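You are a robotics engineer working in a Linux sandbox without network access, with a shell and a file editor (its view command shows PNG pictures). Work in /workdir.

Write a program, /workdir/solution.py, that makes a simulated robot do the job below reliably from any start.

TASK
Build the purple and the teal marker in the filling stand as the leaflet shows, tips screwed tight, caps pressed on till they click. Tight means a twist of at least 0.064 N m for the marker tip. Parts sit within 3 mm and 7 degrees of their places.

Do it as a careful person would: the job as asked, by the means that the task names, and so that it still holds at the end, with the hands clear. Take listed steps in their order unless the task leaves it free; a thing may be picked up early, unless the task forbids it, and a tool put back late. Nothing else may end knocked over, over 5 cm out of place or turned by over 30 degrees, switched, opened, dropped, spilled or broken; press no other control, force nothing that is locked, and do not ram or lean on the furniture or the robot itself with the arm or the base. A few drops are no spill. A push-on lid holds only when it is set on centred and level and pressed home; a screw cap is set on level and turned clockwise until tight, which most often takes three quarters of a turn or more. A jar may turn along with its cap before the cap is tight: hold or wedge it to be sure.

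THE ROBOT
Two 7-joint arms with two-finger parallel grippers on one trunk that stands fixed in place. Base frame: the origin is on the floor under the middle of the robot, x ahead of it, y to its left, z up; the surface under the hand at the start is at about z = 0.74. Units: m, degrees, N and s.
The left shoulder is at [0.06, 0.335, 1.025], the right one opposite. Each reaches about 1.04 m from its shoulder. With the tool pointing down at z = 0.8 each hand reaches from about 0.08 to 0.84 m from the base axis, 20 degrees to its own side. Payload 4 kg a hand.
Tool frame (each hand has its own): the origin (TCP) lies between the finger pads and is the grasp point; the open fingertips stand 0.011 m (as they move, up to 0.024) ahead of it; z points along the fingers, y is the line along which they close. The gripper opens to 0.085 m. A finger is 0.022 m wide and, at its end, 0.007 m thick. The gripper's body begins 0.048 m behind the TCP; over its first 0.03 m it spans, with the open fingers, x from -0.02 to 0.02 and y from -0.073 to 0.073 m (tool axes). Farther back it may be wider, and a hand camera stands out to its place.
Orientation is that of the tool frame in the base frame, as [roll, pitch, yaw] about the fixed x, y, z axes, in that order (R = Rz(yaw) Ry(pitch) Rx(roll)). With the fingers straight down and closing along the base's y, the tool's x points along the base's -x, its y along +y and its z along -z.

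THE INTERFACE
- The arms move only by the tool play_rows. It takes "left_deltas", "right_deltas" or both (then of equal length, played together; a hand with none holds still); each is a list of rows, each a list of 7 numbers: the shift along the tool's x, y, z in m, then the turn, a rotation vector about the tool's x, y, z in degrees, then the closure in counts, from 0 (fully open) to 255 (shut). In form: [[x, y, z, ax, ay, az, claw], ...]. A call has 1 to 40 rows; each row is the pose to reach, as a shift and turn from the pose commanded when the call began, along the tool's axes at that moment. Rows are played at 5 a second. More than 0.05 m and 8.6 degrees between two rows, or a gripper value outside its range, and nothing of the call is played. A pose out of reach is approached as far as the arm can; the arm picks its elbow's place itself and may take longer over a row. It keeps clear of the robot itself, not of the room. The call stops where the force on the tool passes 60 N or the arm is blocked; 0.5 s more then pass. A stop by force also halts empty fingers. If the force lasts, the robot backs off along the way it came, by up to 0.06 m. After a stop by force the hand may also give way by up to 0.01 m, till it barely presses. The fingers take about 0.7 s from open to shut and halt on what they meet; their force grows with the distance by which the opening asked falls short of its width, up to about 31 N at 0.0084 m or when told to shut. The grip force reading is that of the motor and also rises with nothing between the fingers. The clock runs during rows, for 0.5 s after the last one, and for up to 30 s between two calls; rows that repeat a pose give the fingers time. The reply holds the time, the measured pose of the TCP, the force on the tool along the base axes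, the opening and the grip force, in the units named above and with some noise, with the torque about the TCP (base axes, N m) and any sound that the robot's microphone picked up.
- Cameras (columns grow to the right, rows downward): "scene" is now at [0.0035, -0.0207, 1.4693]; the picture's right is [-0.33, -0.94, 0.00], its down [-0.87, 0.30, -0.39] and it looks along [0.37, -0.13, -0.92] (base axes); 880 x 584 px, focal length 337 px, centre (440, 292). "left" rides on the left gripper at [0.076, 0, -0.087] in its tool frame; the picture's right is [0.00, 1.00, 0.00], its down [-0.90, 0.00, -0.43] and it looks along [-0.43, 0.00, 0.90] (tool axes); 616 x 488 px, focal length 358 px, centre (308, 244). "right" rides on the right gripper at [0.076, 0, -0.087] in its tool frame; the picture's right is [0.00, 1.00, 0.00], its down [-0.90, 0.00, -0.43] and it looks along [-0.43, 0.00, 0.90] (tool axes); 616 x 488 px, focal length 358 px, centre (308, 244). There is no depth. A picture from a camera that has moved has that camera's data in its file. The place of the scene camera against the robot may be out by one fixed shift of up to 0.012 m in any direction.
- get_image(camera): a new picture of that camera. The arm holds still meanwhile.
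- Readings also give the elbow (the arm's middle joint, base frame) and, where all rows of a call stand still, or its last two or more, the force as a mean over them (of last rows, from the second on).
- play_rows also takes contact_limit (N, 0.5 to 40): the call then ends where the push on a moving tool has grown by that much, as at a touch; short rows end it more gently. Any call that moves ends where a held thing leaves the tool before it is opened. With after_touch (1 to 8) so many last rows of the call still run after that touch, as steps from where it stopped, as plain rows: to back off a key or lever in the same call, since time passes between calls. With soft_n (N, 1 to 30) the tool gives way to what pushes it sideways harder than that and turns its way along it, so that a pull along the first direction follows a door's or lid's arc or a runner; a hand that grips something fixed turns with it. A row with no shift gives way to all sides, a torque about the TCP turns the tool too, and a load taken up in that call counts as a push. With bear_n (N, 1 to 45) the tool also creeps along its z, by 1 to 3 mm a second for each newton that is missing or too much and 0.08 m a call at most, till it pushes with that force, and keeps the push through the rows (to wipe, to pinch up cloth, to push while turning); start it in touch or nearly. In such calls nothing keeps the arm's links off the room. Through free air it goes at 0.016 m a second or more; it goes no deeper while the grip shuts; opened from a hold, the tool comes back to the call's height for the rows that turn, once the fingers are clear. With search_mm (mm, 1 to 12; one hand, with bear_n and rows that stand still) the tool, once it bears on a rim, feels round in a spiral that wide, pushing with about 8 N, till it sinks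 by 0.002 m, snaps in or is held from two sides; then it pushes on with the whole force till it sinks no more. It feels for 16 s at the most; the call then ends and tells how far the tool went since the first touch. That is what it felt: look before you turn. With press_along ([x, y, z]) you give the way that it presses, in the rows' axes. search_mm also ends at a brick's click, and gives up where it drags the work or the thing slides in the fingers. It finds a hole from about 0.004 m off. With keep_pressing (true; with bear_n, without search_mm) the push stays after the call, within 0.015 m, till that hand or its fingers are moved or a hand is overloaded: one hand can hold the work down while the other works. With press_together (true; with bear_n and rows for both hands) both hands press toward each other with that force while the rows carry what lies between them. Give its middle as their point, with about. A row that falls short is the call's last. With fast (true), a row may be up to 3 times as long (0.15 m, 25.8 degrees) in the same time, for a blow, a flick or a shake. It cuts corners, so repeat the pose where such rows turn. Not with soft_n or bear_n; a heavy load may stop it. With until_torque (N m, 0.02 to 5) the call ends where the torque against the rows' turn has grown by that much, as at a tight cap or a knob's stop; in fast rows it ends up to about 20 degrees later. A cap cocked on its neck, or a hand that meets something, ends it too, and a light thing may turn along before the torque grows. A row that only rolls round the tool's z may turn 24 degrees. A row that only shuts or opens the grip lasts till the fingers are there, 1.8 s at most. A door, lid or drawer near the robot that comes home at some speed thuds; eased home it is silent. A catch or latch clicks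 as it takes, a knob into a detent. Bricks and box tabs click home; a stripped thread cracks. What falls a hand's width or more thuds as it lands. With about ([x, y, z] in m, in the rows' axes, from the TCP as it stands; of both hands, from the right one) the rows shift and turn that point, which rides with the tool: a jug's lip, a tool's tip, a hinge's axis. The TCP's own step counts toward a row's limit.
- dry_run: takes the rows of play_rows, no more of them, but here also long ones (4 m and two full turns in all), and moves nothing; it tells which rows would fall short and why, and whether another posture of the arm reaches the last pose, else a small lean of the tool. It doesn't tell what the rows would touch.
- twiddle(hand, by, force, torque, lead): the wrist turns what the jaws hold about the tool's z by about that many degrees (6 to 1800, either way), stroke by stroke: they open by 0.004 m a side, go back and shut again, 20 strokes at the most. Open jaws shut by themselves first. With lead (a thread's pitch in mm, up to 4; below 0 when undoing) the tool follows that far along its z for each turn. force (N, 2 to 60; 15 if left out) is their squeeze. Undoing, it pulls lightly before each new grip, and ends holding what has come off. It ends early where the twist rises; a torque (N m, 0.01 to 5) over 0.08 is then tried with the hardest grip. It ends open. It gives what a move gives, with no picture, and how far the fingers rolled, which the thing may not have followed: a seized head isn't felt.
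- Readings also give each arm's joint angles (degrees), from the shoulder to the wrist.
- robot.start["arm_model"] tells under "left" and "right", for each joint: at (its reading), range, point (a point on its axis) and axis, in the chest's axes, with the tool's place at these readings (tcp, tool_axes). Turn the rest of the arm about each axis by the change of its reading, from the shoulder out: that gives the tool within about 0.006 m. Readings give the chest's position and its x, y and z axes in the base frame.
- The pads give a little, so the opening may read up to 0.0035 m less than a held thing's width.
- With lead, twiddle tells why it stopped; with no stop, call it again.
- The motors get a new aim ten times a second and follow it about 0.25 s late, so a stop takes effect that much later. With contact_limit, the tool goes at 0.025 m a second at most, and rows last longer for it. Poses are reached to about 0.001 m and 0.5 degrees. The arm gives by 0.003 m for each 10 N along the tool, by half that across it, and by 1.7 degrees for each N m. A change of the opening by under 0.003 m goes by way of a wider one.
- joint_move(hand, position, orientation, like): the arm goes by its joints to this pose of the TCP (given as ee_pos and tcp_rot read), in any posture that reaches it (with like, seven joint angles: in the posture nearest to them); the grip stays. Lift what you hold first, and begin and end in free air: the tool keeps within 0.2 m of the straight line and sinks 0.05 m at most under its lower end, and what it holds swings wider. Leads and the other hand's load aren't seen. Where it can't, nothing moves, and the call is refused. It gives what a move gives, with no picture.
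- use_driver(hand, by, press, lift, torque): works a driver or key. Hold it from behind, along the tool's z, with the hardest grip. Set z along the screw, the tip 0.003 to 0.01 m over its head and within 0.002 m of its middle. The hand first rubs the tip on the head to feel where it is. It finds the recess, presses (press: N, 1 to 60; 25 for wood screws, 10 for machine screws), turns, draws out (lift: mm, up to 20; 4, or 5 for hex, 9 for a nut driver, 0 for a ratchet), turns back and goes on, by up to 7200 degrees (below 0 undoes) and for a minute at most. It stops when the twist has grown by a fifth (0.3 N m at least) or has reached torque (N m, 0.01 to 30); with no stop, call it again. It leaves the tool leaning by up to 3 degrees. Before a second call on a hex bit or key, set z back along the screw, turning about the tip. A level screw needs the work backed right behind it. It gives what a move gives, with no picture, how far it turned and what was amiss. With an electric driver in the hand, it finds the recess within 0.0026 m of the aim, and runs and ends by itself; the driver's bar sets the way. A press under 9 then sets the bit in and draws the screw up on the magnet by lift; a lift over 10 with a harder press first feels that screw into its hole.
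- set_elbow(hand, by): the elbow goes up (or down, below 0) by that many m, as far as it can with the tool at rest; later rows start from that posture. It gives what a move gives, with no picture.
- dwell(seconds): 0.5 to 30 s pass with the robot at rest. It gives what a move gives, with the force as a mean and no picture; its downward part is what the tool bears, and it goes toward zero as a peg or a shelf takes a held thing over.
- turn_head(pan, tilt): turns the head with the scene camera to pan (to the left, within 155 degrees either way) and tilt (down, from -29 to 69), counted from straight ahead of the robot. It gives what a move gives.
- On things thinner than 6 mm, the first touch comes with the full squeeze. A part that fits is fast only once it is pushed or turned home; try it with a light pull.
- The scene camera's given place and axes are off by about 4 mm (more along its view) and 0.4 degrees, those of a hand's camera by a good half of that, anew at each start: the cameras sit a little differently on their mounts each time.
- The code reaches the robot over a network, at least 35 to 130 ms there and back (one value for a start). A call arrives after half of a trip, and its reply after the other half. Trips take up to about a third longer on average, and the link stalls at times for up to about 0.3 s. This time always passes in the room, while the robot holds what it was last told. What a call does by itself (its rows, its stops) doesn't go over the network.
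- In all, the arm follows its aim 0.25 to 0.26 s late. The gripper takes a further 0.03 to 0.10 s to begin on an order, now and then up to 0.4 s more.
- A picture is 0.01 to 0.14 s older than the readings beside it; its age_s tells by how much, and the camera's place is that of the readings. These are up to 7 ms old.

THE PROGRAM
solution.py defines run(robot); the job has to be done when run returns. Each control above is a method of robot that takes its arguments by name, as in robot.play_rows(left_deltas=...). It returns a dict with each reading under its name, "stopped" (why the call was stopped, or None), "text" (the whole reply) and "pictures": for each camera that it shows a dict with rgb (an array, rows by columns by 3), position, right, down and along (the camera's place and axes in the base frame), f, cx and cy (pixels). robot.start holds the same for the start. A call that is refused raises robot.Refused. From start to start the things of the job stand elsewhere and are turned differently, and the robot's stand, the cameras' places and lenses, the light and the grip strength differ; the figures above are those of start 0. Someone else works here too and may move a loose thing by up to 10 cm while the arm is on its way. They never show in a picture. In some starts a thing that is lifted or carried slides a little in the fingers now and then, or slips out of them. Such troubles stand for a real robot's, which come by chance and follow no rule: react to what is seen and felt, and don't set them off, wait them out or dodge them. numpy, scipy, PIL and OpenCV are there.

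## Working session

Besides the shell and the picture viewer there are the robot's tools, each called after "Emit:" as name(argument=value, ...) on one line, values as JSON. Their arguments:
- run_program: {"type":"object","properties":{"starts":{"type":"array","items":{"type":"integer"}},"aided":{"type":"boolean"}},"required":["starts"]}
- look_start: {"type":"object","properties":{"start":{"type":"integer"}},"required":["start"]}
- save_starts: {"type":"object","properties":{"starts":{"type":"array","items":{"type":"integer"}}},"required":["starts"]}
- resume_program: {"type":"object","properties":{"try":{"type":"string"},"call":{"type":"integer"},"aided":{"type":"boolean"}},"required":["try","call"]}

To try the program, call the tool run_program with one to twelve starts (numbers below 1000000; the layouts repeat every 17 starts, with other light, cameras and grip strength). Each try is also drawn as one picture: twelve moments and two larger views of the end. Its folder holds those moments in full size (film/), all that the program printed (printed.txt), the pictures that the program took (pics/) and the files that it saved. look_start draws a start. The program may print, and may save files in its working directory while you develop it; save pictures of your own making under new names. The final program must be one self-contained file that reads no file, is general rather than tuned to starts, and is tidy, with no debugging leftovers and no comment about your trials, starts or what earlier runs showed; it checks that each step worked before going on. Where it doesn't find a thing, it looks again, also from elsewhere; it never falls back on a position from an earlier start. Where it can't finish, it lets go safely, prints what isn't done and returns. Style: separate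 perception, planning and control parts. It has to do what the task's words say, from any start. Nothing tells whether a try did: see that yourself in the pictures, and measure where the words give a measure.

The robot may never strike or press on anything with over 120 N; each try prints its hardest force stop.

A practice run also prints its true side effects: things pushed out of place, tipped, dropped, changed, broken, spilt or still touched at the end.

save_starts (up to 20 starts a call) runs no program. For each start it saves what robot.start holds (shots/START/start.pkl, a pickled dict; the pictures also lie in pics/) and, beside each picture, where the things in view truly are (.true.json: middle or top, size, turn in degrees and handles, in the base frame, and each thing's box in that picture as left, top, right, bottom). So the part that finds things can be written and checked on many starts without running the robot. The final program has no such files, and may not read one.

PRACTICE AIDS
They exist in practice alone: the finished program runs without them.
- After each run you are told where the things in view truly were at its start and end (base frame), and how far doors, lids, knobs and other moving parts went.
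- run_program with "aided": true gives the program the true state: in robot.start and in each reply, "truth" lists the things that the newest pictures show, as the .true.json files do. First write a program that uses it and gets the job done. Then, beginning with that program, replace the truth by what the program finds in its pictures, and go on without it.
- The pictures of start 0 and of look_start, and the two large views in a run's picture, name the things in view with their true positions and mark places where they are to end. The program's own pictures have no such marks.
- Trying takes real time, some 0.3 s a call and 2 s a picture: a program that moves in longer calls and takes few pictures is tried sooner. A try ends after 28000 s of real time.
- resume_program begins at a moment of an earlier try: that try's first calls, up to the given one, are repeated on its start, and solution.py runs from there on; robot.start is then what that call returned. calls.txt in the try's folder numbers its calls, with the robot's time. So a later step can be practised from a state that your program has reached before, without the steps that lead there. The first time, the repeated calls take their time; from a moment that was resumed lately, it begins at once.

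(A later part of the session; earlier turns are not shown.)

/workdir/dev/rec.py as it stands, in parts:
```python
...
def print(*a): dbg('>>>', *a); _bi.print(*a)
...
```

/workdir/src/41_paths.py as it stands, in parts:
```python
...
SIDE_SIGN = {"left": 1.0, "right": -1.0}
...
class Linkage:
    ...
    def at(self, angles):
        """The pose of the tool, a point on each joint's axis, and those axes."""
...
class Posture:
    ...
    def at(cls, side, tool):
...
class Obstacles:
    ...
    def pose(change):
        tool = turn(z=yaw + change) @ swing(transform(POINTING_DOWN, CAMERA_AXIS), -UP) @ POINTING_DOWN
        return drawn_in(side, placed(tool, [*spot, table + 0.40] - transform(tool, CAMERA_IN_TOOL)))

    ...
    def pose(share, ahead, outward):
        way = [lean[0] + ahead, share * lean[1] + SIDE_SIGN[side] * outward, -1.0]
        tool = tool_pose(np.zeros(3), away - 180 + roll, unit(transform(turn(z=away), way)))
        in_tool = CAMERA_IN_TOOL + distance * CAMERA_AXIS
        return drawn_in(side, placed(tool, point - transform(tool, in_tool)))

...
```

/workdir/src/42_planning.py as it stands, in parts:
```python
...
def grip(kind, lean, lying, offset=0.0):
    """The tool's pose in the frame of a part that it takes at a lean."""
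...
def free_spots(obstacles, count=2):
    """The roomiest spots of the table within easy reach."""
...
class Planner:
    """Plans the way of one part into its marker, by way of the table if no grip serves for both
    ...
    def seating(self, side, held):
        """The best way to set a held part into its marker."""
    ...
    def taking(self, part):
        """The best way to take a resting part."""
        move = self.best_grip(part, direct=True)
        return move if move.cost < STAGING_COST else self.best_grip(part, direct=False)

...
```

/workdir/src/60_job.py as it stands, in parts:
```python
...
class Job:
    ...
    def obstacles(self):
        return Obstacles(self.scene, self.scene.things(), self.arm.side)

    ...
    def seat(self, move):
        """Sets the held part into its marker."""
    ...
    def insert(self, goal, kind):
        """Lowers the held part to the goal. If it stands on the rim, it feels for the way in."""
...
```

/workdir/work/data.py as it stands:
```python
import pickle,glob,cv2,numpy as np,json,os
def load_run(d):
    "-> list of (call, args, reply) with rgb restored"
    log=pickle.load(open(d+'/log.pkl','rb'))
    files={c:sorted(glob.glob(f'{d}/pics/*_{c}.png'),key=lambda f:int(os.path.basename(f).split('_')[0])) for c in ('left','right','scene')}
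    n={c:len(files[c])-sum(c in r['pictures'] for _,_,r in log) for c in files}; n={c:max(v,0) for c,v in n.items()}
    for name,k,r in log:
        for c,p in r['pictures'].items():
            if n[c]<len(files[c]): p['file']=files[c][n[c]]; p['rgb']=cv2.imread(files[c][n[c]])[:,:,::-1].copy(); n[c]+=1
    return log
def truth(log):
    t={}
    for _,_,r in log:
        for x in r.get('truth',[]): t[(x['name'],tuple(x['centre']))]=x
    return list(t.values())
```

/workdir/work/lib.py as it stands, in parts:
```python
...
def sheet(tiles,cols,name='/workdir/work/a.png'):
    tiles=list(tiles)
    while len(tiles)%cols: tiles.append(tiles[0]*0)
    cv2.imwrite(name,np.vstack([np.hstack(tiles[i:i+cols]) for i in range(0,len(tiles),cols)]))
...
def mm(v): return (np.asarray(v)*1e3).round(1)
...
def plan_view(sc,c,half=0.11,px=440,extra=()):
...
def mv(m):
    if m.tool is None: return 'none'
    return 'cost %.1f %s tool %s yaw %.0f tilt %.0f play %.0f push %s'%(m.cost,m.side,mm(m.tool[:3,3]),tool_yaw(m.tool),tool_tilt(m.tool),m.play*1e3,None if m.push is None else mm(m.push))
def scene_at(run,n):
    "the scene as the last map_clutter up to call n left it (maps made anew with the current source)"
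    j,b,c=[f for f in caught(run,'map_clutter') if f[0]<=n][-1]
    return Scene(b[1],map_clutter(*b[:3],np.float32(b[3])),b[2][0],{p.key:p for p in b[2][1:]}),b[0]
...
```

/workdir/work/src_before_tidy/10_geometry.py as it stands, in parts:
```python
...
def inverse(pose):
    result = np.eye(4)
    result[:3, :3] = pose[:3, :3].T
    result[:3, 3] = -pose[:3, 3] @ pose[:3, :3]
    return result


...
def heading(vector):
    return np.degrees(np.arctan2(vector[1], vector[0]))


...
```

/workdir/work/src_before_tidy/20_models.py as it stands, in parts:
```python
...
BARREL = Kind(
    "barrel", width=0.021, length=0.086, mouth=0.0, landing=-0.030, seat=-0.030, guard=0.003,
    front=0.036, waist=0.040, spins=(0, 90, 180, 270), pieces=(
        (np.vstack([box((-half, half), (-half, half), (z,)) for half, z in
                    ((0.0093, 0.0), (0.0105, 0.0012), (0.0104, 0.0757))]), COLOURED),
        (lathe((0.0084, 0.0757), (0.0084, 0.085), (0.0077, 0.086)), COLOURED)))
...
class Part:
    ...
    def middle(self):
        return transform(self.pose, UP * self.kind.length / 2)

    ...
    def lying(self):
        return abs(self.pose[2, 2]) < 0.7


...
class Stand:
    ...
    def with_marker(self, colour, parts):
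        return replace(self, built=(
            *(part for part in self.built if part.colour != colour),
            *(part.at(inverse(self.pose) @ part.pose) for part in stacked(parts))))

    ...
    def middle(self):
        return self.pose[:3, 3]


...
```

```bash
cd /workdir && cat work/lib.py && cat work/build.sh && cat work/sm.sh && cat dev/rec.py dev/hooks.py dev/drop.py && ls runs
```

```text
import glob as _g
exec(''.join(open(f).read() for f in sorted(_g.glob('/workdir/src/[1-4]*.py'))))
from data import *
np.set_printoptions(precision=3,suppress=True,linewidth=170)
def tool_of(r,side):
    T=shift(*r[side+'_ee_pos']); T[:3,:3]=Rotation.from_euler('xyz',r[side+'_tcp_rot'],degrees=True).as_matrix(); return T
def views_of(log):
    cams={s:Camera(log[0][2]['pictures'][s],tool_of(log[0][2],s)) for s in ('left','right')}; V=[]; last=None
    for i,(n,k,r) in enumerate(log):
        if 'right_ee_pos' in r: last=r
        for s in ('left','right'):
            if s in r['pictures'] and 'rgb' in r['pictures'][s]:
                v=View(r['pictures'][s],cams[s],tool_of(last,s),last[s+'_opening']); v.side=s; v.call=i; V.append(v)
    return cams,V
def draw(v,things,sc=1.0,crop=None,fingers=False,edges=None):
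    im=(255*np.clip(v.rgb[:,:,::-1]/255,0,1)**0.6).astype(np.uint8).copy()
    if fingers: im[v.fingers,2]=120
    o=np.zeros(2)
    if crop is not None:
        c,h=crop; sc=sc/(2*h); o=np.array(c)-h; n=int(round(2*h*sc))
        im=cv2.warpAffine(im,np.array([[sc,0,-o[0]*sc],[0,sc,-o[1]*sc]]),(n,n),flags=cv2.INTER_CUBIC)
    else: im=cv2.warpAffine(im,np.array([[sc,0,0],[0,sc,0.]]),tuple((v.size*sc).astype(int)),flags=cv2.INTER_CUBIC)
    for p in silhouettes(v,things): cv2.polylines(im,[np.clip((p.polygon-o)*sc*16,-1e6,1e6).astype(np.int32)],True,(0,255,255),1,cv2.LINE_AA,4)
    if edges:
        for g in edges.groups:
            for p in (g[2]-o)*sc: cv2.circle(im,tuple(int(round(u)) for u in p),1,(0,0,255),-1)
    return im
def sheet(tiles,cols,name='/workdir/work/a.png'):
    tiles=list(tiles)
    while len(tiles)%cols: tiles.append(tiles[0]*0)
    cv2.imwrite(name,np.vstack([np.hstack(tiles[i:i+cols]) for i in range(0,len(tiles),cols)]))
NAMES={'barrel':'marker barrel','cartridge':'ink cartridge','tip':'marker tip','cap':'marker cap'}
def caught(run,name):
    "-> list of (call, args, result) rebuilt with the current source"
    log=load_run(f'/workdir/runs/{run}'); K={k.name:k for k in BUILD_ORDER}
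    def un(o):
        if isinstance(o,list): return [un(x) for x in o]
        if not isinstance(o,tuple): return o
        if o[0]=='Kind': return K[o[1]]
        if o[0]=='Part': return Part(K[o[1]],o[2],o[3],tuple(o[4]))
        if o[0]=='Stand': return Stand(o[1],tuple(un(o[2])))
        if o[0]=='Scene': return Scene(o[1],o[2],un(o[3]),{p.key:p for p in un(o[4])})
        c=Camera.__new__(Camera); c.mount,c.gains,c.edge_bias=o[5:8]; c.calibrated=True
        v=View(list(log[o[1]][2]['pictures'].values())[0],c,o[2],o[3],un(o[4])); v.call=o[1]; return v
    return [(i,un(a),un(r)) for n,i,a,r in pickle.load(open(f'/workdir/runs/{run}/caught.pkl','rb')) if n==name]
def mm(v): return (np.asarray(v)*1e3).round(1)
def scene_after(run,n):
    "the scene of the first survey that ends after call n, with its views"
    i,a,r=next(f for f in caught(run,'find_parts') if f[0]>n); j,b,c=next(f for f in caught(run,'map_clutter') if f[0]>=i)
    st=a[2]; return Scene(b[1],c.astype(np.float32),st,{p.key:p for p in r}),a[1]
def plan_view(sc,c,half=0.11,px=440,extra=()):
    "top view of clutter and things round c; x up, y left"
    s=px/(2*half); to=lambda P:np.c_[(c[1]+half-np.asarray(P)[:,1])*s,(c[0]+half-np.asarray(P)[:,0])*s]
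    u,v=np.meshgrid(np.arange(px),np.arange(px)); P=np.stack([c[0]+half-v/s,c[1]+half-u/s],-1).reshape(-1,2)
    h=sc.clutter[cell_under(P)].reshape(px,px); g=np.where(h>0,np.clip(90+h*2500,0,255),30).astype(np.uint8); im=np.dstack([g,g,g]).copy()
    for t in sc.things():
        for k in t.solids(): cv2.polylines(im,[np.round(hull(to(k))).astype(np.int32)],True,(0,255,255),1)
    for k,col in extra: cv2.polylines(im,[np.round(hull(to(k))).astype(np.int32)],True,col,1)
    return im
def top_view(v,c,z,half=0.11,px=440):
    s=px/(2*half); u,w=np.meshgrid(np.arange(px),np.arange(px)); P=np.stack([c[0]+half-w/s,c[1]+half-u/s,0*u+z],-1)
    return (255*np.clip(v.sample(v.project(P))[:,:,::-1]/255,0,1)**0.6).astype(np.uint8)
K={k.name:k for k in BUILD_ORDER}
def resurvey(run,n):
    "like scene_after, with the current perception"
    i,a,r=next(f for f in caught(run,'find_parts') if f[0]>n); st=a[2]; V=a[1]; table=st.pose[2,3]-STAND_SIZE[2]
    sc=Scene(table,None,st,find_parts([tuple(k) for k in a[0]],V,st)); sc.clutter=map_clutter(V,table,sc.things(),scene_after(run,0)[0].clutter); return sc,V
def mv(m):
    if m.tool is None: return 'none'
    return 'cost %.1f %s tool %s yaw %.0f tilt %.0f play %.0f push %s'%(m.cost,m.side,mm(m.tool[:3,3]),tool_yaw(m.tool),tool_tilt(m.tool),m.play*1e3,None if m.push is None else mm(m.push))
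def scene_at(run,n):
    "the scene as the last map_clutter up to call n left it (maps made anew with the current source)"
    j,b,c=[f for f in caught(run,'map_clutter') if f[0]<=n][-1]
    return Scene(b[1],map_clutter(*b[:3],np.float32(b[3])),b[2][0],{p.key:p for p in b[2][1:]}),b[0]
def show_push(run,n,key,side='right'):
    sc,V=scene_at(run,n); p=sc.loose[key]; P=Planner(sc,key,side); print(run,n,'take',mv(P.taking(p))); m=P.pushing(p); print('  push',mv(m)); ex=[]
    if m.tool is not None:
        q=p.at(shift(*m.push-PUSH_GAP*unit(m.push))@p.pose); print('  then',mv(P.taking(q)))
        ex=[(transform(s@m.tool,box(*b)),(0,0,255)) for s in (np.eye(4),shift(*m.push)) for b in finger_boxes(0.0)[0::5]]+[(q.corners(),(0,255,0))]
    return plan_view(sc,p.middle(),extra=ex)
#!/bin/bash
# build.sh [dev files...]: no arguments gives the final program
cd /workdir && cat src/*.py "$@" > solution.py && python -m py_compile solution.py && wc -l solution.py
#!/bin/bash
# sm.sh run [width]: decisions and troubles only
awk '/^  #/{ if ($0 ~ /leant|thud|blocked|crack/) print; else last=$1; next} {print last, $0}' /workdir/runs/$1/log.txt | sed -E "s/play_rows //; s/np.float64//g; s/array//g; s/\{'stretch.*//; s/ +/ /g; s/\([0-9.]+s\) //; s/[()']//g; s/\[ /[/g; s/ ,/,/g; s/, / /g; s/; the commanded pose is now the measured one//g; s/ lying False//" | cut -c1-${2:-170}


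# ---- development only ----
import pickle as _pk, time as _tm, traceback as _tb, builtins as _bi
np.set_printoptions(precision=4, suppress=True, linewidth=200)
_out = open('log.txt', 'w')
def dbg(*a): _bi.print(*a, file=_out, flush=True)
def print(*a): dbg('>>>', *a); _bi.print(*a)
class _Rec:
    def __init__(s, robot):
        s._r = robot; s.start = robot.start; s.Refused = robot.Refused; s.log = [('start', {}, s._slim(robot.start))]; s.last = robot.start; s.truth = {}; s.side = 'right'; globals()['REC'] = s
    def _slim(s, r):
        r = dict(r); r['pictures'] = {c: {k: v for k, v in p.items() if k != 'rgb'} for c, p in r.get('pictures', {}).items()}; return r
    def __getattr__(s, name):
        f = getattr(s._r, name)
        def call(**k):
            r = f(**k); s.log.append((name, k, s._slim(r)))
            if 'time' in r: s.last = r
            if name == 'get_image': s.truth = r.get('truth', [])
            extra = [l for l in r['text'].split('\n') if not l.startswith(('left_', 'right_', 'time', 'chest', 'head pan', 'left joints allow', 'right joints allow'))]
            side = s.side = s.side if name == 'dwell' else 'left' if 'left_deltas' in k or k.get('hand') == 'left' or k.get('camera') == 'left' else 'right'
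            if name not in ('get_image', 'dry_run'):
                dbg('  #%d %s t=%s' % (len(s.log) - 1, name, r.get('time')), side[0], len(k.get(side + '_deltas', [])), {a: b for a, b in k.items() if 'deltas' not in a} or '', r[side + '_ee_pos'], r[side + '_tcp_rot'], 'F', r[side + '_contact_force'], 'w', r[side + '_opening'], 'J', [round(j) for j in r[side + '_joint angles']], 'E', [round(j, 2) for j in r[side + '_elbow']], r['stopped'] or '', extra or '')
            elif name == 'dry_run':
                if 'every row' not in r['text']: dbg('  #%d dry' % (len(s.log) - 1), r['text'][:300])
            else: dbg('  #%d picture' % (len(s.log) - 1), k['camera'])
            return r
        return call
    def save(s): _pk.dump(s.log, open('log.pkl', 'wb'))
_run = run
def run(robot):
    r = _Rec(robot)
    try: _run(r)
    except Exception: print(_tb.format_exc())
    finally: r.save()


# ---- development only: log what perception and planning decide ----
def _mm(v): return (np.asarray(v) * 1e3).round(1)
def _wrap(owner, name, show):
    f = getattr(owner, name) if not isinstance(owner, dict) else owner[name]
    def g(*a, **k):
        t = _tm.process_time(); r = f(*a, **k)
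        try: dbg('* %s (%.1fs)' % (name, _tm.process_time() - t), show(r, *a, **k))
        except Exception as e: dbg('* %s hook error %r' % (name, e))
        return r
    if isinstance(owner, dict): owner[name] = g
    else: setattr(owner, name, g)
def _mv(m):
    if m.tool is None: return 'none'
    h = inverse(m.tool) @ m.part.pose
    return 'cost %.1f %s %s tool %s yaw %.0f tilt %.0f lean %.0f spin %s lying %s%s %s' % (m.cost, m.side, m.part, _mm(m.tool[:3, 3]), tool_yaw(m.tool), tool_tilt(m.tool), np.degrees(np.arctan2(h[0, 2], -h[2, 2])), m.spin, m.part.lying(), '' if m.push is None else ' PUSH %s' % _mm(m.push), {k: round(float(v), 2) for k, v in vars(Posture.at(m.side, m.tool)).items()})
def _pre(name, show):
    f = getattr(Job, name)
    def g(self, *a, **k):
        dbg('== %s' % name, show(*a, **k)); return f(self, *a, **k)
    setattr(Job, name, g)
for _n in ('take', 'lay', 'seat', 'push'): _pre(_n, _mv)
_pre('come_over', lambda m, *a: _mv(m))
for _n in ('survey', 'search', 'screw', 'press', 'inspect'): _pre(_n, lambda k, *a: k[1] + ' ' + k[0].name)
_G = globals()
_NAMES={'barrel':'marker barrel','cartridge':'ink cartridge','tip':'marker tip','cap':'marker cap'}
def _true(p, R=np.eye(3)):
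    T = [t for t in REC.truth if t['name'] == _NAMES[p.kind.name]]
    if not T: return ''
    t = min(T, key=lambda t: np.linalg.norm(np.array(t['centre']) - p.middle()))
    return 'TRUE-EST %s tilt %s/%.0f' % (_mm((np.array(t['centre']) - p.middle()) @ R), t['tilt'], np.degrees(np.arccos(np.clip(p.pose[2, 2], -1, 1))))
_wrap(_G, 'find_stand', lambda r, *a: r and (_mm(r.middle()), round(heading(r.pose[:3, 0]), 1)))
_wrap(_G, 'calibrate', lambda r, c, *a: (c.calibrated, _mm(r.middle()), _mm(c.mount[:3, 3]), round(c.edge_bias, 2)))
_wrap(_G, 'find_parts', lambda r, w, *a: ' | '.join('%s %s%s' % (p, _mm(p.middle()).round().astype(int), (' lying %.0f' % heading(p.pose[:3, 2]) if p.lying() else '') + '?' * p.doubtful) for p in r.values()) + ''.join(' MISSING %s %s' % (k[1], k[0].name) for k in w if k not in r))
_wrap(_G, 'track_resting', lambda r, p, *a: r and (_mm(r.middle()), 'moved', _mm(r.middle() - p.middle()), round(gap(r.pose, p.pose)[1], 1), _true(r)))
_wrap(_G, 'track_held', lambda r, v, *a: r and ('foot', _mm(r.pose[:3, 3]), 'moved', _mm(r.pose[:3, 3] - v.load.pose[:3, 3]), turn_vector(r.pose @ inverse(v.load.pose)).round(1), _true(r.at(v.tool @ r.pose), v.tool[:3, :3])))
_wrap(_G, 'fit_marker', lambda r, s, c, *a, **k: (_mm(r[0].middle() - s.middle()), round(gap(r[0].pose, s.pose)[1], 2), 'seat', _mm(r[0].seat(CAP, c).pose[:2, 3]), r[1].matched, r[1].expected))
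_wrap(_G, 'measure_top', lambda r, s, c, *a: r and ('over seat', _mm(r.height_of(r.marker(c)[-1]) - r.marker(c)[-1].kind.seat), _true(r.marker(c)[-1])))
_wrap(_G, 'find_stray', lambda r, *a: r and (str(r), _mm(r.middle()), 'heading %.0f' % heading(r.pose[:3, 2]), _true(r)))
_f0 = Job.insert
def _ins(self, goal, kind):
    dbg('-- insert goal', _mm(goal[:3, 3]), 'off', _mm(self.arm.pose[:3, 3] - goal[:3, 3]))
    try: return _f0(self, goal, kind)
    finally: dbg('-- inserted off', _mm(self.arm.pose[:3, 3] - goal[:3, 3]))
Job.insert = _ins
_got = []; _views = {}; _keep = []
def _dump(o):
    n = type(o).__name__
    if n == 'View': return ('View', _views[id(o)], o.tool, o.opening, _dump(o.load), o.camera.mount.copy(), o.camera.gains, o.camera.edge_bias)
    if n == 'Part': return ('Part', o.kind.name, o.colour, o.pose, o.bare)
    if n == 'Kind': return ('Kind', o.name)
    if n == 'Stand': return ('Stand', o.pose, _dump(list(o.built)))
    if n == 'Scene': return ('Scene', o.table, o.clutter.astype(np.float16), _dump(o.stand), _dump(list(o.loose.values())))
    if n in ('list', 'tuple', 'dict_values'): return [_dump(x) for x in o]
    if n == 'dict': return [_dump(x) for x in o.values()]
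    if n in ('Fit', 'Camera'): return None
    return o
_l0 = Arm.look
def _look(self):
    v = _l0(self); _views[id(v)] = len(REC.log) - 1; return v
Arm.look = _look
def _catch(n):
    f = _G[n]
    def g(*a, **k):
        d = _dump(a); r = f(*a, **k); _got.append((n, len(REC.log) - 1, d, _dump(r))); return r
    _G[n] = g
for _n in ('track_held', 'track_resting', 'fit_marker', 'measure_top', 'find_parts', 'find_stand', 'map_clutter', 'scene_changed', 'find_stray'): _catch(_n)
_s0 = _Rec.save
def _save(s): _s0(s); _pk.dump(_got, open('caught.pkl', 'wb'))
_Rec.save = _save

# ---- development only: practise the recovery by letting go of each part once ----
_dropped = set(); _f1 = Arm.follow; _rng = []
def _follow(self, poses, *a, **k):
    if not _rng: _rng.append(np.random.default_rng(int(abs(self.pose[:3, 3].sum()) * 1e4) + DROP_SEED))
    if self.load and self.load.key not in _dropped and self.load.kind.name in DROP_KINDS and _in_travel:
        _dropped.add(self.load.key); _f1(self, poses[:max(int(len(poses) * _rng[0].uniform(0.2, 0.95)), 1)])
        dbg('-- DROP', self.load, _mm((self.pose @ self.load.pose)[:3, 3]))
        self.set_opening(self.opening + 0.015); self.play([self.pose] * 3)
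    _f1(self, poses, *a, **k)
Arm.follow = _follow
_in_travel = []; _t0 = Job.travel
def _travel(self, *a, **k):
    _in_travel.append(1)
    try: _t0(self, *a, **k)
    finally: _in_travel.pop()
Job.travel = _travel
DROP_KINDS = ('barrel', 'cartridge', 'tip', 'cap'); DROP_SEED = 2
MAX_TROUBLES = 3
002_start0
003_start0
004_start0
005_start0
006_start0
007_start0
008_start0
009_start0
010_start0
011_start0
012_start1
012_start10
012_start11
012_start12
012_start2
012_start3
012_start4
012_start5
012_start6
012_start7
012_start8
012_start9
013_start1
014_start1
015_start0
015_start1
016_start2
016_start3
016_start4
016_start5
016_start6
016_start7
017_start10
017_start11
017_start12
017_start13
017_start3
017_start5
017_start8
017_start9
018_start12
018_start13
018_start14
018_start15
018_start16
018_start9
019_start0
019_start1
019_start2
019_start4
019_start6
019_start7
020_start0
020_start1
020_start14
020_start5
021_start5
022_start5
023_start1
024_start1
025_start10
025_start11
025_start12
025_start3
025_start8
025_start9
026_start1003
026_start1004
026_start1005
026_start1006
026_start1007
026_start1008
027_start12
028_start9
029_start9
030_start1004
031_start0
031_start1
031_start2
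031_start4
031_start5
031_start6
032_start0
032_start13
032_start14
032_start15
032_start16
032_start7
```

```bash
cd /workdir && work/build.sh && work/sm.sh 032_start13 190 | sed -n 1,75p
```

```text
2319 solution.py
#5 == survey purple barrel
#23 * find_stand [640.3 -270.9 778. ] 140.1
#40 * calibrate True [633.3 -270.7 777.6] [71.3 1.4 -83.9] 0.38
#40 * find_parts purple barrel [676 -9 750] lying -9 | teal barrel [614 -157 750] lying -7 | teal cap [587 13 756] | purple cap [545 -19 756] | purple cartridge [652 68 790] | teal tip [640 
#40 == take cost 12.0 right teal barrel tool [632.9 -159.2 765.9] yaw 173 tilt 0 lean 90 spin None lying True 
#44 * track_resting [612.8 -156.9 750.1] moved [-1.2 -0.1 0. ] 0.2 TRUE-EST [1.2 -0.1 0.9] tilt 90/90
#46 * track_resting [613.1 -157.1 750.1] moved [0.3 -0.2 0. ] 0.1 TRUE-EST [0.9 0.1 0.9] tilt 90/90
#49 * track_resting [613.3 -157.2 750.1] moved [0.2 -0.1 0. ] 0.2 TRUE-EST [0.7 0.2 0.9] tilt 90/90
#53 == lay cost 9.1 right teal barrel tool [464.2 -133.3 765.5] yaw 135 tilt 0 lean 90 spin None lying True 
#54 -- DROP teal barrel [517.4 -129.7 863.5]
 #55 t=89.4 r 3 [0.5754 -0.1504 0.8792] [180.0 0.1 -19.6] F [-0.7 -0.1 0.0] w 0.0361 J [34 42 27 80 -20 63 -24] E [0.3 -0.18 1.33] [heard: thud]
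#56 >>> teal barrel: it slipped out of the fingers
#58 == survey teal barrel
#76 * find_stand [633.5 -270.9 777.6] 139.2
#76 * find_parts purple barrel [676 -9 750] lying -9 | teal barrel [548 -144 750] lying -18 | teal cap [587 13 756] | purple cap [545 -19 756] | purple cartridge [651 68 790] | teal tip [640
#76 == take cost 9.0 right teal barrel tool [550.8 -145.4 768.2] yaw 162 tilt 20 lean 70 spin None lying True 
#79 * track_resting [547.1 -144.2 750.1] moved [-0.7 0.2 0. ] 0.3 TRUE-EST [0.9 0.2 -0.1] tilt 90/90
#81 * track_resting [547.1 -144.3 750.1] moved [0.1 -0.1 0. ] 0.1 TRUE-EST [0.9 0.3 -0.1] tilt 90/90
#84 * track_resting [547.1 -144.2 750.1] moved [-0.1 0. 0. ] 0.1 TRUE-EST [0.9 0.2 -0.1] tilt 90/90
#87 == lay cost 8.7 right teal barrel tool [453.6 -122.7 768.2] yaw 135 tilt 20 lean 70 spin None lying True 
#89 * track_held foot [-38. 0.2 32.4] moved [-0.3 0.2 -0.6] [0. -0.3 0.1] TRUE-EST [0.3 -0.2 -0.1] tilt 90/90
#93 == take cost 2.7 right teal barrel tool [462.2 -131.3 767.8] yaw -45 tilt 35 lean -55 spin None lying True 
#100 * track_resting [452.9 -121.1 750.1] moved [2. -1.1 0. ] 0.6 TRUE-EST [-0.9 0.1 0.9] tilt 90/90
#102 * track_resting [452.8 -121.1 750.1] moved [-0.1 -0. 0. ] 0.2 TRUE-EST [-0.8 0.1 0.9] tilt 90/90
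#104 * track_resting [452.7 -121. 750.1] moved [-0.1 0.1 0. ] 0.2 TRUE-EST [-0.7 -0. 0.9] tilt 90/90
#108 == seat cost 0.5 right teal barrel tool [589.9 -233.2 807. ] yaw -41 tilt 55 lean -55 spin 180 
#112 * track_held foot [38.4 -0. 48.5] moved [-0.2 -0. 0.1] [0. -0.1 -0.1] TRUE-EST [0.5 0.4 -0.6] tilt 0/0
#112 * fit_marker [0.1 -0.4 0. ] 0.27 seat [603.4 -245. ] [80] [102]
#117 * track_held foot [38.2 -0. 48.7] moved [-0.2 0. 0.2] [0. -0.1 -0. ] TRUE-EST [0.2 -0.1 -0.5] tilt 0/0
#117 * fit_marker [0.1 0.5 0. ] 0.38 seat [603.6 -244.3] [78 73] [102 90]
#121 -- insert goal [590.2 -232.5 806.9] off [-0.2 0.1 33.8]
#122 -- inserted off [-0.1 -0.5 0.7]
#124 == inspect teal barrel
#130 * fit_marker [-0.3 0.2 0. ] 0.27 seat [603.2 -244.1] [120 158] [256 269]
#130 * measure_top over seat -0.1 TRUE-EST [-0.2 0.1 0.5] tilt 0/0
#130 == push cost 32.6 right purple barrel tool [612.1 -15.4 765.8] yaw -149 tilt 0 lean 90 spin None lying True PUSH [24. 14.5 0. ] 
#133 * track_resting [676.4 -9.5 750.1] moved [0.4 -0.3 0. ] 0.3 TRUE-EST [-0.4 0.5 0.9] tilt 90/90
#135 * track_resting [676.5 -9.6 750.1] moved [0.1 -0.1 0. ] 0.0 TRUE-EST [-0.5 0.6 0.9] tilt 90/90
#137 * track_resting [676.5 -9.7 750.1] moved [0. -0.1 0. ] 0.0 TRUE-EST [-0.5 0.7 0.9] tilt 90/90
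#140 == survey purple barrel
#158 * find_stand [633.1 -270.7 777.6] 139.0
#158 * find_parts purple barrel [691 -3 750] lying -23 | teal cap [587 13 756] | purple cap [545 -19 756] | purple cartridge [652 68 790] | teal tip [640 -76 767] | teal cartridge [652 124 7
#158 == push cost 36.2 right purple barrel tool [746.9 -34.5 766.7] yaw 162 tilt 22 lean 88 spin None lying True PUSH [-26.7 8.6 0. ] 
#162 * track_resting [690.4 -3.4 750.1] moved [-0.9 -0.1 0. ] 0.2 TRUE-EST [0.6 -0.6 0.9] tilt 90/90
#164 * track_resting [690.4 -3.4 750.1] moved [-0. -0. 0.] 0.0 TRUE-EST [0.6 -0.6 0.9] tilt 90/90
#166 * track_resting [690.4 -3.3 750.1] moved [-0. 0. 0.] 0.0 TRUE-EST [0.6 -0.7 0.9] tilt 90/90
#170 == survey purple barrel
#191 * find_stand [633.1 -270.7 777.6] 139.0
#191 * find_parts purple barrel [673 5 750] lying -24 | teal cap [587 13 756] | purple cap [545 -19 756] | purple cartridge [651 68 790] | teal tip [640 -76 767] | teal cartridge [652 124 79
#191 == push cost 37.3 right purple barrel tool [732.7 -23.3 766.7] yaw 174 tilt 22 lean 83 spin None lying True PUSH [-27.9 2.8 0. ] 
#194 * track_resting [672. 4.3 750.1] moved [-1. -0.9 0. ] 1.1 TRUE-EST [1. 0.7 0.9] tilt 90/90
#196 * track_resting [671.9 4.5 750.1] moved [-0.1 0.2 0. ] 0.0 TRUE-EST [1.1 0.5 0.9] tilt 90/90
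#198 * track_resting [672. 4.3 750.1] moved [0.1 -0.2 0. ] 0.1 TRUE-EST [1. 0.7 0.9] tilt 90/90
#202 == survey purple barrel
#224 * find_stand [633.2 -270.7 777.6] 139.0
#224 * find_parts purple barrel [655 12 750] lying -25 | teal cap [587 13 756] | purple cap [545 -19 756] | purple cartridge [652 68 790] | teal tip [640 -76 767] | teal cartridge [652 124 7
#224 == push cost 38.1 right purple barrel tool [710. -17.9 768.2] yaw -97 tilt 22 lean -68 spin None lying True PUSH [-27.8 3.6 0. ] 
#229 * track_resting [654.8 10.8 750.1] moved [-0.4 -0.9 0. ] 0.3 TRUE-EST [0.2 0.2 0.9] tilt 90/90
#231 * track_resting [654.7 11.2 750.1] moved [-0. 0.3 0. ] 0.1 TRUE-EST [0.3 -0.2 0.9] tilt 90/90
#234 * track_resting [654.8 11.2 750.1] moved [0. 0. 0.] 0.3 TRUE-EST [0.2 -0.2 0.9] tilt 90/90
#240 == survey purple barrel
#258 * find_stand [633. -270.6 777.6] 138.9
#258 * find_parts teal cap [587 13 756] | purple barrel [634 20 750] lying -29 | purple cap [545 -19 756] | purple cartridge [651 68 790] | teal tip [640 -76 767] | teal cartridge [652 124 7
#258 == push cost 39.7 right purple barrel tool [686.6 -12.7 768.2] yaw -101 tilt 22 lean -68 spin None lying True PUSH [-27.5 5.3 0. ] 
#262 * track_resting [633.6 19.3 750.1] moved [-0. -1. 0.] 0.6 TRUE-EST [-0.6 0.7 0.9] tilt 90/90
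#264 * track_resting [633.2 19.4 750.1] moved [-0.4 0.1 0. ] 0.0 TRUE-EST [-0.2 0.6 0.9] tilt 90/90
#267 * track_resting [633.1 19.4 750.1] moved [-0. -0. 0.] 0.0 TRUE-EST [-0.1 0.6 0.9] tilt 90/90
#272 == survey purple barrel
#290 * find_stand [633.4 -270.6 777.6] 139.1
#290 * find_parts teal cap [587 13 756] | purple barrel [613 29 750] lying -31 | purple cap [546 -19 756] | purple cartridge [652 68 790] | teal tip [640 -76 767] | teal cartridge [652 124 7
#290 == push cost 38.9 right purple barrel tool [663.6 -9.7 765.8] yaw 131 tilt 0 lean 90 spin None lying True PUSH [-18.2 21.3 0. ] 
#293 * track_resting [611.7 29. 750.1] moved [-1.3 0.1 0. ] 0.6 TRUE-EST [1.3 -0. 0.9] tilt 90/90
#295 * track_resting [611.7 29. 750.1] moved [0. -0. 0.] 0.0 TRUE-EST [1.3 -0. 0.9] tilt 90/90
#297 * track_resting [611.7 29. 750.1] moved [-0. 0. 0.] 0.1 TRUE-EST [1.3 -0. 0.9] tilt 90/90
#304 == survey purple barrel
```

```bash
cd /workdir && work/sm.sh 018_start13 190 | sed -n 1,50p; ls runs/032_start13 runs/032_start13/film
```

```text
#5 == survey purple barrel
#20 * find_stand [639.1 -270.7 778. ] 139.3
#34 * calibrate True [633.3 -270.9 777.5] [71.2 0.9 -83.6] 0.38
#34 * fit_marker [0.6 -0.5 0. ] 0.83 seat [664.6 -297.3] [0 0 30 59 38 3] [0 0 36 130 124 9]
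#34 * measure_top None
#34 * find_parts purple barrel [676 -9 750] lying -9 | teal cap [587 13 756] | teal barrel [614 -157 750] lying -7 | purple cap [545 -19 756] | purple cartridge [652 68 790] | teal tip [640 
#34 == take cost 12.0 right teal barrel tool [632.7 -159.4 765.8] yaw 173 tilt 0 lean 90 spin None lying True 
#38 * track_resting [613. -156.8 750. ] moved [-0.8 0.2 0. ] 0.1 TRUE-EST [1. -0.2 1. ] tilt 90/90
#40 * track_resting [613.3 -156.9 750. ] moved [0.3 -0. 0. ] 0.2 TRUE-EST [0.7 -0.1 1. ] tilt 90/90
#42 * track_resting [613.3 -156.8 750. ] moved [0. 0.1 0. ] 0.1 TRUE-EST [0.7 -0.2 1. ] tilt 90/90
#45 == lay cost 9.1 right teal barrel tool [464.2 -133.3 766.6] yaw 135 tilt 0 lean 90 spin None lying True 
#47 * track_held foot [-61.8 -0.2 16.9] moved [-0.1 -0.2 0.1] [0. -0. -0.] TRUE-EST [0.8 0.6 -0.5] tilt 90/90
#51 == take cost 2.7 right teal barrel tool [462.2 -131.3 767.7] yaw -45 tilt 35 lean -55 spin None lying True 
#56 * track_resting [454.8 -122.1 750. ] moved [3.9 -2.1 0. ] 0.3 TRUE-EST [0.2 0.1 1. ] tilt 90/90
#58 * track_resting [454.7 -122.2 750. ] moved [-0.1 -0.1 0. ] 0.2 TRUE-EST [0.3 0.2 1. ] tilt 90/90
#61 * track_resting [454.6 -122.2 750. ] moved [-0. -0.1 0. ] 0.2 TRUE-EST [0.4 0.2 1. ] tilt 90/90
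#65 == seat cost 0.5 right teal barrel tool [589.6 -232.9 805.8] yaw -41 tilt 55 lean -55 spin 180 
#68 * track_held foot [38.1 -0.3 48.1] moved [0.2 -0.3 0.3] [-0. 0. 0.] TRUE-EST [0.8 0.4 -0.3] tilt 0/0
#68 * fit_marker [3.2 -2.2 0. ] 0.04 seat [606.4 -246.8] [8] [99]
#68 >>> teal barrel: the stand is not where it was
#69 == survey teal barrel
#83 * find_stand None
#98 * find_stand [679.9 -303.2 777.5] 138.8
#98 * find_parts purple barrel [676 -10 750] lying -9 | teal cap [587 13 756] | purple cap [546 -20 756] | purple cartridge [652 67 790] | teal tip [640 -77 767] | teal cartridge [653 123 79
#98 == seat cost 0.6 right teal barrel tool [636.4 -264.7 806.2] yaw -41 tilt 56 lean -56 spin 180 
#102 * track_held foot [37.8 -0.3 48.2] moved [-0.3 -0. 0.1] [-0. -0.1 -0. ] TRUE-EST [0.9 -0.2 -0.4] tilt 0/0
#102 * fit_marker [0.7 -0. 0. ] 0.59 seat [650.8 -276.5] [65] [95]
#107 * track_held foot [37.8 -0.3 48.3] moved [-0. 0. 0.] [-0. -0. -0.] TRUE-EST [0.6 0.1 -1.1] tilt 0/0
#107 * fit_marker [-0.2 0.2 0. ] 0.16 seat [650.4 -276.4] [38 70] [96 93]
#111 -- insert goal [636.9 -264. 806. ] off [-0.5 0.9 32.1]
#112 -- inserted off [0.2 -0.8 0.7]
#114 == inspect teal barrel
#120 * fit_marker [-0.2 0.1 0. ] 0.29 seat [650.1 -276.7] [145 148] [259 268]
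#120 * measure_top over seat -0.2 TRUE-EST [-0.1 -0.3 0.7] tilt 0/0
#120 == take cost 19.2 right purple barrel tool [673.5 -9. 765.8] yaw 171 tilt 0 lean 90 spin None lying True 
#122 * track_resting [675.7 -9.6 750. ] moved [-0.7 -0.1 0. ] 0.1 TRUE-EST [0.3 0.6 1. ] tilt 90/90
#124 * track_resting [675.8 -9.2 750. ] moved [0.1 0.4 0. ] 0.0 TRUE-EST [0.2 0.2 1. ] tilt 90/90
#127 * track_resting [675.8 -9.2 750. ] moved [-0. -0. 0.] 0.1 TRUE-EST [0.2 0.2 1. ] tilt 90/90
#132 == lay cost 16.3 right purple barrel tool [523.6 -157. 766.3] yaw 90 tilt 0 lean 90 spin None lying True 
#135 * track_held foot [-40.1 -0.1 16.3] moved [-0.1 -0.1 -0.1] [-0. -0.2 -0.1] TRUE-EST [0.1 0.4 -0.4] tilt 90/90
#139 == take cost 7.1 right purple barrel tool [523.6 -175.9 767.7] yaw 90 tilt 35 lean 55 spin None lying True 
#141 * track_resting [524.6 -161.5 750. ] moved [1. -1.5 0. ] 0.2 TRUE-EST [0.4 -0.5 1. ] tilt 90/90
#143 * track_resting [524.8 -161.4 750. ] moved [0.2 0.1 0. ] 0.1 TRUE-EST [0.2 -0.6 1. ] tilt 90/90
#146 * track_resting [524.8 -161.5 750. ] moved [0. -0.1 0. ] 0.2 TRUE-EST [0.2 -0.5 1. ] tilt 90/90
#150 == lay cost 6.3 right purple barrel tool [523.6 -142.4 798.2] yaw 90 tilt 55 lean 55 spin None 
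#153 * track_held foot [-38. -0. 48.3] moved [-0.4 -0. 0. ] [-0. -0.1 -0. ] TRUE-EST [0.2 0.1 -0.3] tilt 0/0
#157 == take cost 0.0 right purple barrel tool [523.6 -160. 799.8] yaw 180 tilt 0 lean 0 spin None 
#160 * track_resting [523.1 -160.3 782.5] moved [-0.5 -0.3 0. ] 0.8 TRUE-EST [-0.1 0.3 0.5] tilt 0/0
#162 * track_resting [523.3 -160.2 782.5] moved [0.1 0.1 0. ] 1.5 TRUE-EST [-0.3 0.2 0.5] tilt 0/0
#165 * track_resting [523. -160.2 782.5] moved [-0.3 0. 0. ] 1.1 TRUE-EST [0. 0.2 0.5] tilt 0/0
runs/032_start13:
calls.txt
caught.pkl
film
film.png
log.pkl
log.txt
pics
printed.txt
solution.py

runs/032_start13/film:
00_0s.png
01_51s.png
02_112s.png
03_181s.png
04_298s.png
05_495s.png
06_770s.png
07_992s.png
08_1225s.png
09_1507s.png
10_1976s.png
11_2365s.png
```

```bash
cd /workdir && grep -n "def rests" -A48 runs/018_start13/solution.py | head -5; grep -n "class Planner" -A125 runs/018_start13/solution.py | sed -n 25,125p
```

```text
1381:    def rests(self):
1382-        """Ways to leave the part on the table."""
1383-        for spot, way in itertools.product(free_spots(self.obstacles["right"]), range(0, 180, 45)):
1384-            for part in resting_parts(self.kind, self.colour, spot[2], way):
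1385-                if part.lying() or (way == 0 and self.kind is not CARTRIDGE):
1375-                return Move()
1376-            rise = max(self.kind.mouth - self.kind.landing + 0.035, 0.06)
1377-            return Move(self.cost(side, tool, self.seat_obstacles, rise), side, tool, part, spin)
1378-
1379-        return cheapest(map(move, self.kind.spins))
1380-
1381-    def rests(self):
1382-        """Ways to leave the part on the table."""
1383-        for spot, way in itertools.product(free_spots(self.obstacles["right"]), range(0, 180, 45)):
1384-            for part in resting_parts(self.kind, self.colour, spot[2], way):
1385-                if part.lying() or (way == 0 and self.kind is not CARTRIDGE):
1386-                    yield part.at(shift(*(spot - part.middle())[:2]) @ part.pose)
1387-
1388-    @cached_property
1389-    def stages(self):
1390-        """The ways to leave the part on the table, with the cost of going on from there."""
1391-        return [(part, self.best_grip(part, direct=True).cost + part.lying())
1392-                for part in self.rests()]
1393-
1394-    def laying(self, side, held, stages):
1395-        """The best way to set a held part on the table."""
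1396-        def moves():
1397-            for part, cost in stages:
1398-                for spin in (0, 180) if part.lying() else self.kind.spins:
1399-                    target = part.pose @ turn(z=spin)
1400-                    tool = setting_pose(held, target, self.scene.table + FLOOR_GAP / 2)
1401-                    fall = (tool @ held.pose - target)[2, 3]
1402-                    if tool_tilt(tool) < MAX_LEAN + 12 and fall < 0.02 and cost < BLOCKED:
1403-                        yield Move(cost + 500 * fall + self.cost(side, tool, self.obstacles),
1404-                                   side, tool, held.at(target))
1405-
1406-        return cheapest(moves())
1407-
1408-    def onward(self, side, held, direct=False):
1409-        """The best thing to do with a held part."""
1410-        move = self.seating(side, held)
1411-        if direct or move.cost < STAGING_COST:
1412-            return move
1413-        return cheapest([move, self.laying(
1414-            side, held, [(part, cost + STAGING_COST) for part, cost in self.stages])])
1415-
1416-    def taking(self, part):
1417-        """The best way to take a resting part."""
1418-        move = self.best_grip(part, direct=True)
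1419-        return move if move.cost < STAGING_COST else self.best_grip(part, direct=False)
1420-
1421-    def best_grip(self, part, direct):
1422-        best, lying = Move(), part.lying()
1423-        for side, (hold, own_cost), spin, play in itertools.product(
1424-                SIDE_SIGN, grips(self.kind, lying, direct), (0, 180) if lying else self.kind.spins,
1425-                (PLAY, NARROW_PLAY)):
1426-            resting = part.at(part.pose @ turn(z=spin))
1427-            tool = resting.pose @ hold
1428-            cost = (own_cost + HAND_CHANGE_COST * (side != self.busy_side) + 2.5 * (play != PLAY)
1429-                    + (tool_tilt(tool) / 40) ** 2)
1430-            if tool_tilt(tool) > MAX_TAKING_TILT or cost >= best.cost:
1431-                continue
1432-            cost += self.cost(side, tool, self.obstacles, play=play)
1433-            if cost < min(best.cost, BLOCKED):
1434-                case = (side, hold.tobytes(), direct)
1435-                if case not in self.onward_costs:
1436-                    self.onward_costs[case] = self.onward(side, part.at(inverse(hold)), direct).cost
1437-                best = cheapest([best, Move(cost + self.onward_costs[case], side, tool, resting,
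1438-                                            play=play)])
1439-        return best
1440-
1441-    def from_above(self, part, hold, turning=False):
1442-        """The best upright tool pose on a part in its marker; a turning hand needs room all round."""
1443-        def moves():
1444-            for side in SIDE_SIGN:
1445-                tools = [part.pose @ turn(z=spin) @ hold for spin in ANY_SPIN]
1446-                room = max(self.seat_obstacles[side].cost(tool, self.points[PLAY]) for tool in tools)
1447-                for tool in tools:
1448-                    yield Move(self.cost(side, tool, self.seat_obstacles, 0.04) + turning * room
1449-                               + HAND_CHANGE_COST * (side != self.busy_side)
1450-                               + abs(Posture.at(side, tool).roll) / 300, side, tool, part)
1451-
1452-        return cheapest(moves())
1453-
1454-
1455-# ======================================================================================
1456-# Control: one arm
1457-# ======================================================================================
1458-
1459-TOUCH = 4.0                # N: the push at which a gentle move ends
1460-FIRM_TOUCH = 10.0          # N: enough for a chamfer to guide a part in
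1461-SNAP_FORCE = 12.0          # N
1462-TIGHT_TORQUE = 0.12        # N m, with a good margin over what the tip needs
1463-
1464-
1465-class Trouble(Exception):
1466-    """A step did not go as planned."""
1467-
1468-
1469-class BadGrip(Trouble):
1470-    """It is in doubt how a part sits in the fingers."""
1471-
1472-
1473-class Arm:
1474-    """Moves one hand to poses in the base frame and takes its pictures."""
1475-
```

```bash
cd /workdir && cat > work/t55.py <<'EOF'
import sys; sys.path.insert(0,'/workdir/work')
from lib import *
sc,V=scene_at('032_start13',130)
key=(BARREL,'purple')
# teal barrel is built
sc.loose.pop((BARREL,'teal'),None)
sc.stand=sc.stand.with_marker('teal',[sc.stand.seat(BARREL,'teal')])
P=Planner(sc,key,'right'); p=sc.loose[key]
print('take',mv(P.taking(p)))
print('spots',[mm(s) for s in free_spots(P.obstacles['right'])])
for part,c in P.stages: print(mm(part.middle()),part.lying(),round(heading(part.pose[:3,2])),round(c,1))
for lean in (0,12,24,35,45,55,-12,-24,-35,-45,-55):
    for side in SIDE_SIGN:
        print(lean,side,mv(P.seating(side,p.at(inverse(grip(BARREL,lean,True))))))
sheet([plan_view(sc,np.array([0.58,-0.1]),half=0.3,px=800)],1)
EOF
python work/t55.py
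```

```text
take none
spots [array([ 450.9, -120. ,  739.6]), array([ 450.9, -200. ,  739.6])]
[ 450.9 -120.   782.6] False 0 0.1
[ 450.9 -120.   750.1] True 0 101.9
[ 450.9 -120.   750.1] True 45 104.3
[ 450.9 -120.   750.1] True 90 101.8
[ 450.9 -120.   750.1] True 135 101.8
[ 450.9 -120.   750.1] True 180 104.1
[ 450.9 -120.   750.1] True -135 inf
[ 450.9 -120.   750.1] True -90 102.8
[ 450.9 -120.   750.1] True -45 102.5
[ 450.9 -200.   782.6] False 0 0.1
[ 450.9 -200.   750.1] True 0 inf
[ 450.9 -200.   750.1] True 45 101.8
[ 450.9 -200.   750.1] True 90 101.8
[ 450.9 -200.   750.1] True 135 102.0
[ 450.9 -200.   750.1] True 180 inf
[ 450.9 -200.   750.1] True -135 inf
[ 450.9 -200.   750.1] True -90 104.4
[ 450.9 -200.   750.1] True -45 101.8
0 left cost 100.0 left tool [ 663.7 -297.   807.9] yaw 139 tilt 0 play 16 push None
0 right cost 0.0 right tool [ 663.7 -297.   807.9] yaw 139 tilt 0 play 16 push None
12 left cost 100.0 left tool [ 658.2 -292.2  809.7] yaw 139 tilt 12 play 16 push None
12 right cost 0.0 right tool [ 658.2 -292.2  809.7] yaw 139 tilt 12 play 16 push None
24 left cost 100.0 left tool [ 655.1 -289.5  810.3] yaw 139 tilt 24 play 16 push None
24 right cost 0.3 right tool [ 655.1 -289.5  810.3] yaw 139 tilt 24 play 16 push None
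35 left cost 1.4 left tool [ 652.8 -287.6  809.8] yaw 139 tilt 35 play 16 push None
35 right cost 1.4 right tool [ 652.8 -287.6  809.8] yaw 139 tilt 35 play 16 push None
45 left cost 100.0 left tool [ 651.3 -286.3  808.6] yaw 139 tilt 45 play 16 push None
45 right cost 7.2 right tool [ 651.3 -286.3  808.6] yaw 139 tilt 45 play 16 push None
55 left cost 100.0 left tool [ 650.3 -285.4  806.6] yaw 139 tilt 55 play 16 push None
55 right cost 100.0 right tool [ 650.3 -285.4  806.6] yaw 139 tilt 55 play 16 push None
-12 left cost 100.0 left tool [ 669.3 -301.8  809.7] yaw 139 tilt 12 play 16 push None
-12 right cost 0.1 right tool [ 668.5 -291.5  809.7] yaw -131 tilt 12 play 16 push None
-24 left cost 100.0 left tool [ 672.4 -304.5  810.3] yaw 139 tilt 24 play 16 push None
-24 right cost 0.3 right tool [ 655.1 -289.5  810.3] yaw -41 tilt 24 play 16 push None
-35 left cost 100.0 left tool [ 674.7 -306.5  809.8] yaw 139 tilt 35 play 16 push None
-35 right cost 6.4 right tool [ 652.8 -287.6  809.8] yaw -41 tilt 35 play 16 push None
-45 left cost 100.0 left tool [ 676.2 -307.8  808.6] yaw 139 tilt 45 play 16 push None
-45 right cost 6.4 right tool [ 651.3 -286.3  808.6] yaw -41 tilt 45 play 16 push None
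-55 left cost 100.0 left tool [ 677.1 -308.6  806.6] yaw 139 tilt 55 play 16 push None
-55 right cost 100.0 right tool [ 677.1 -308.6  806.6] yaw 139 tilt 55 play 16 push None
```

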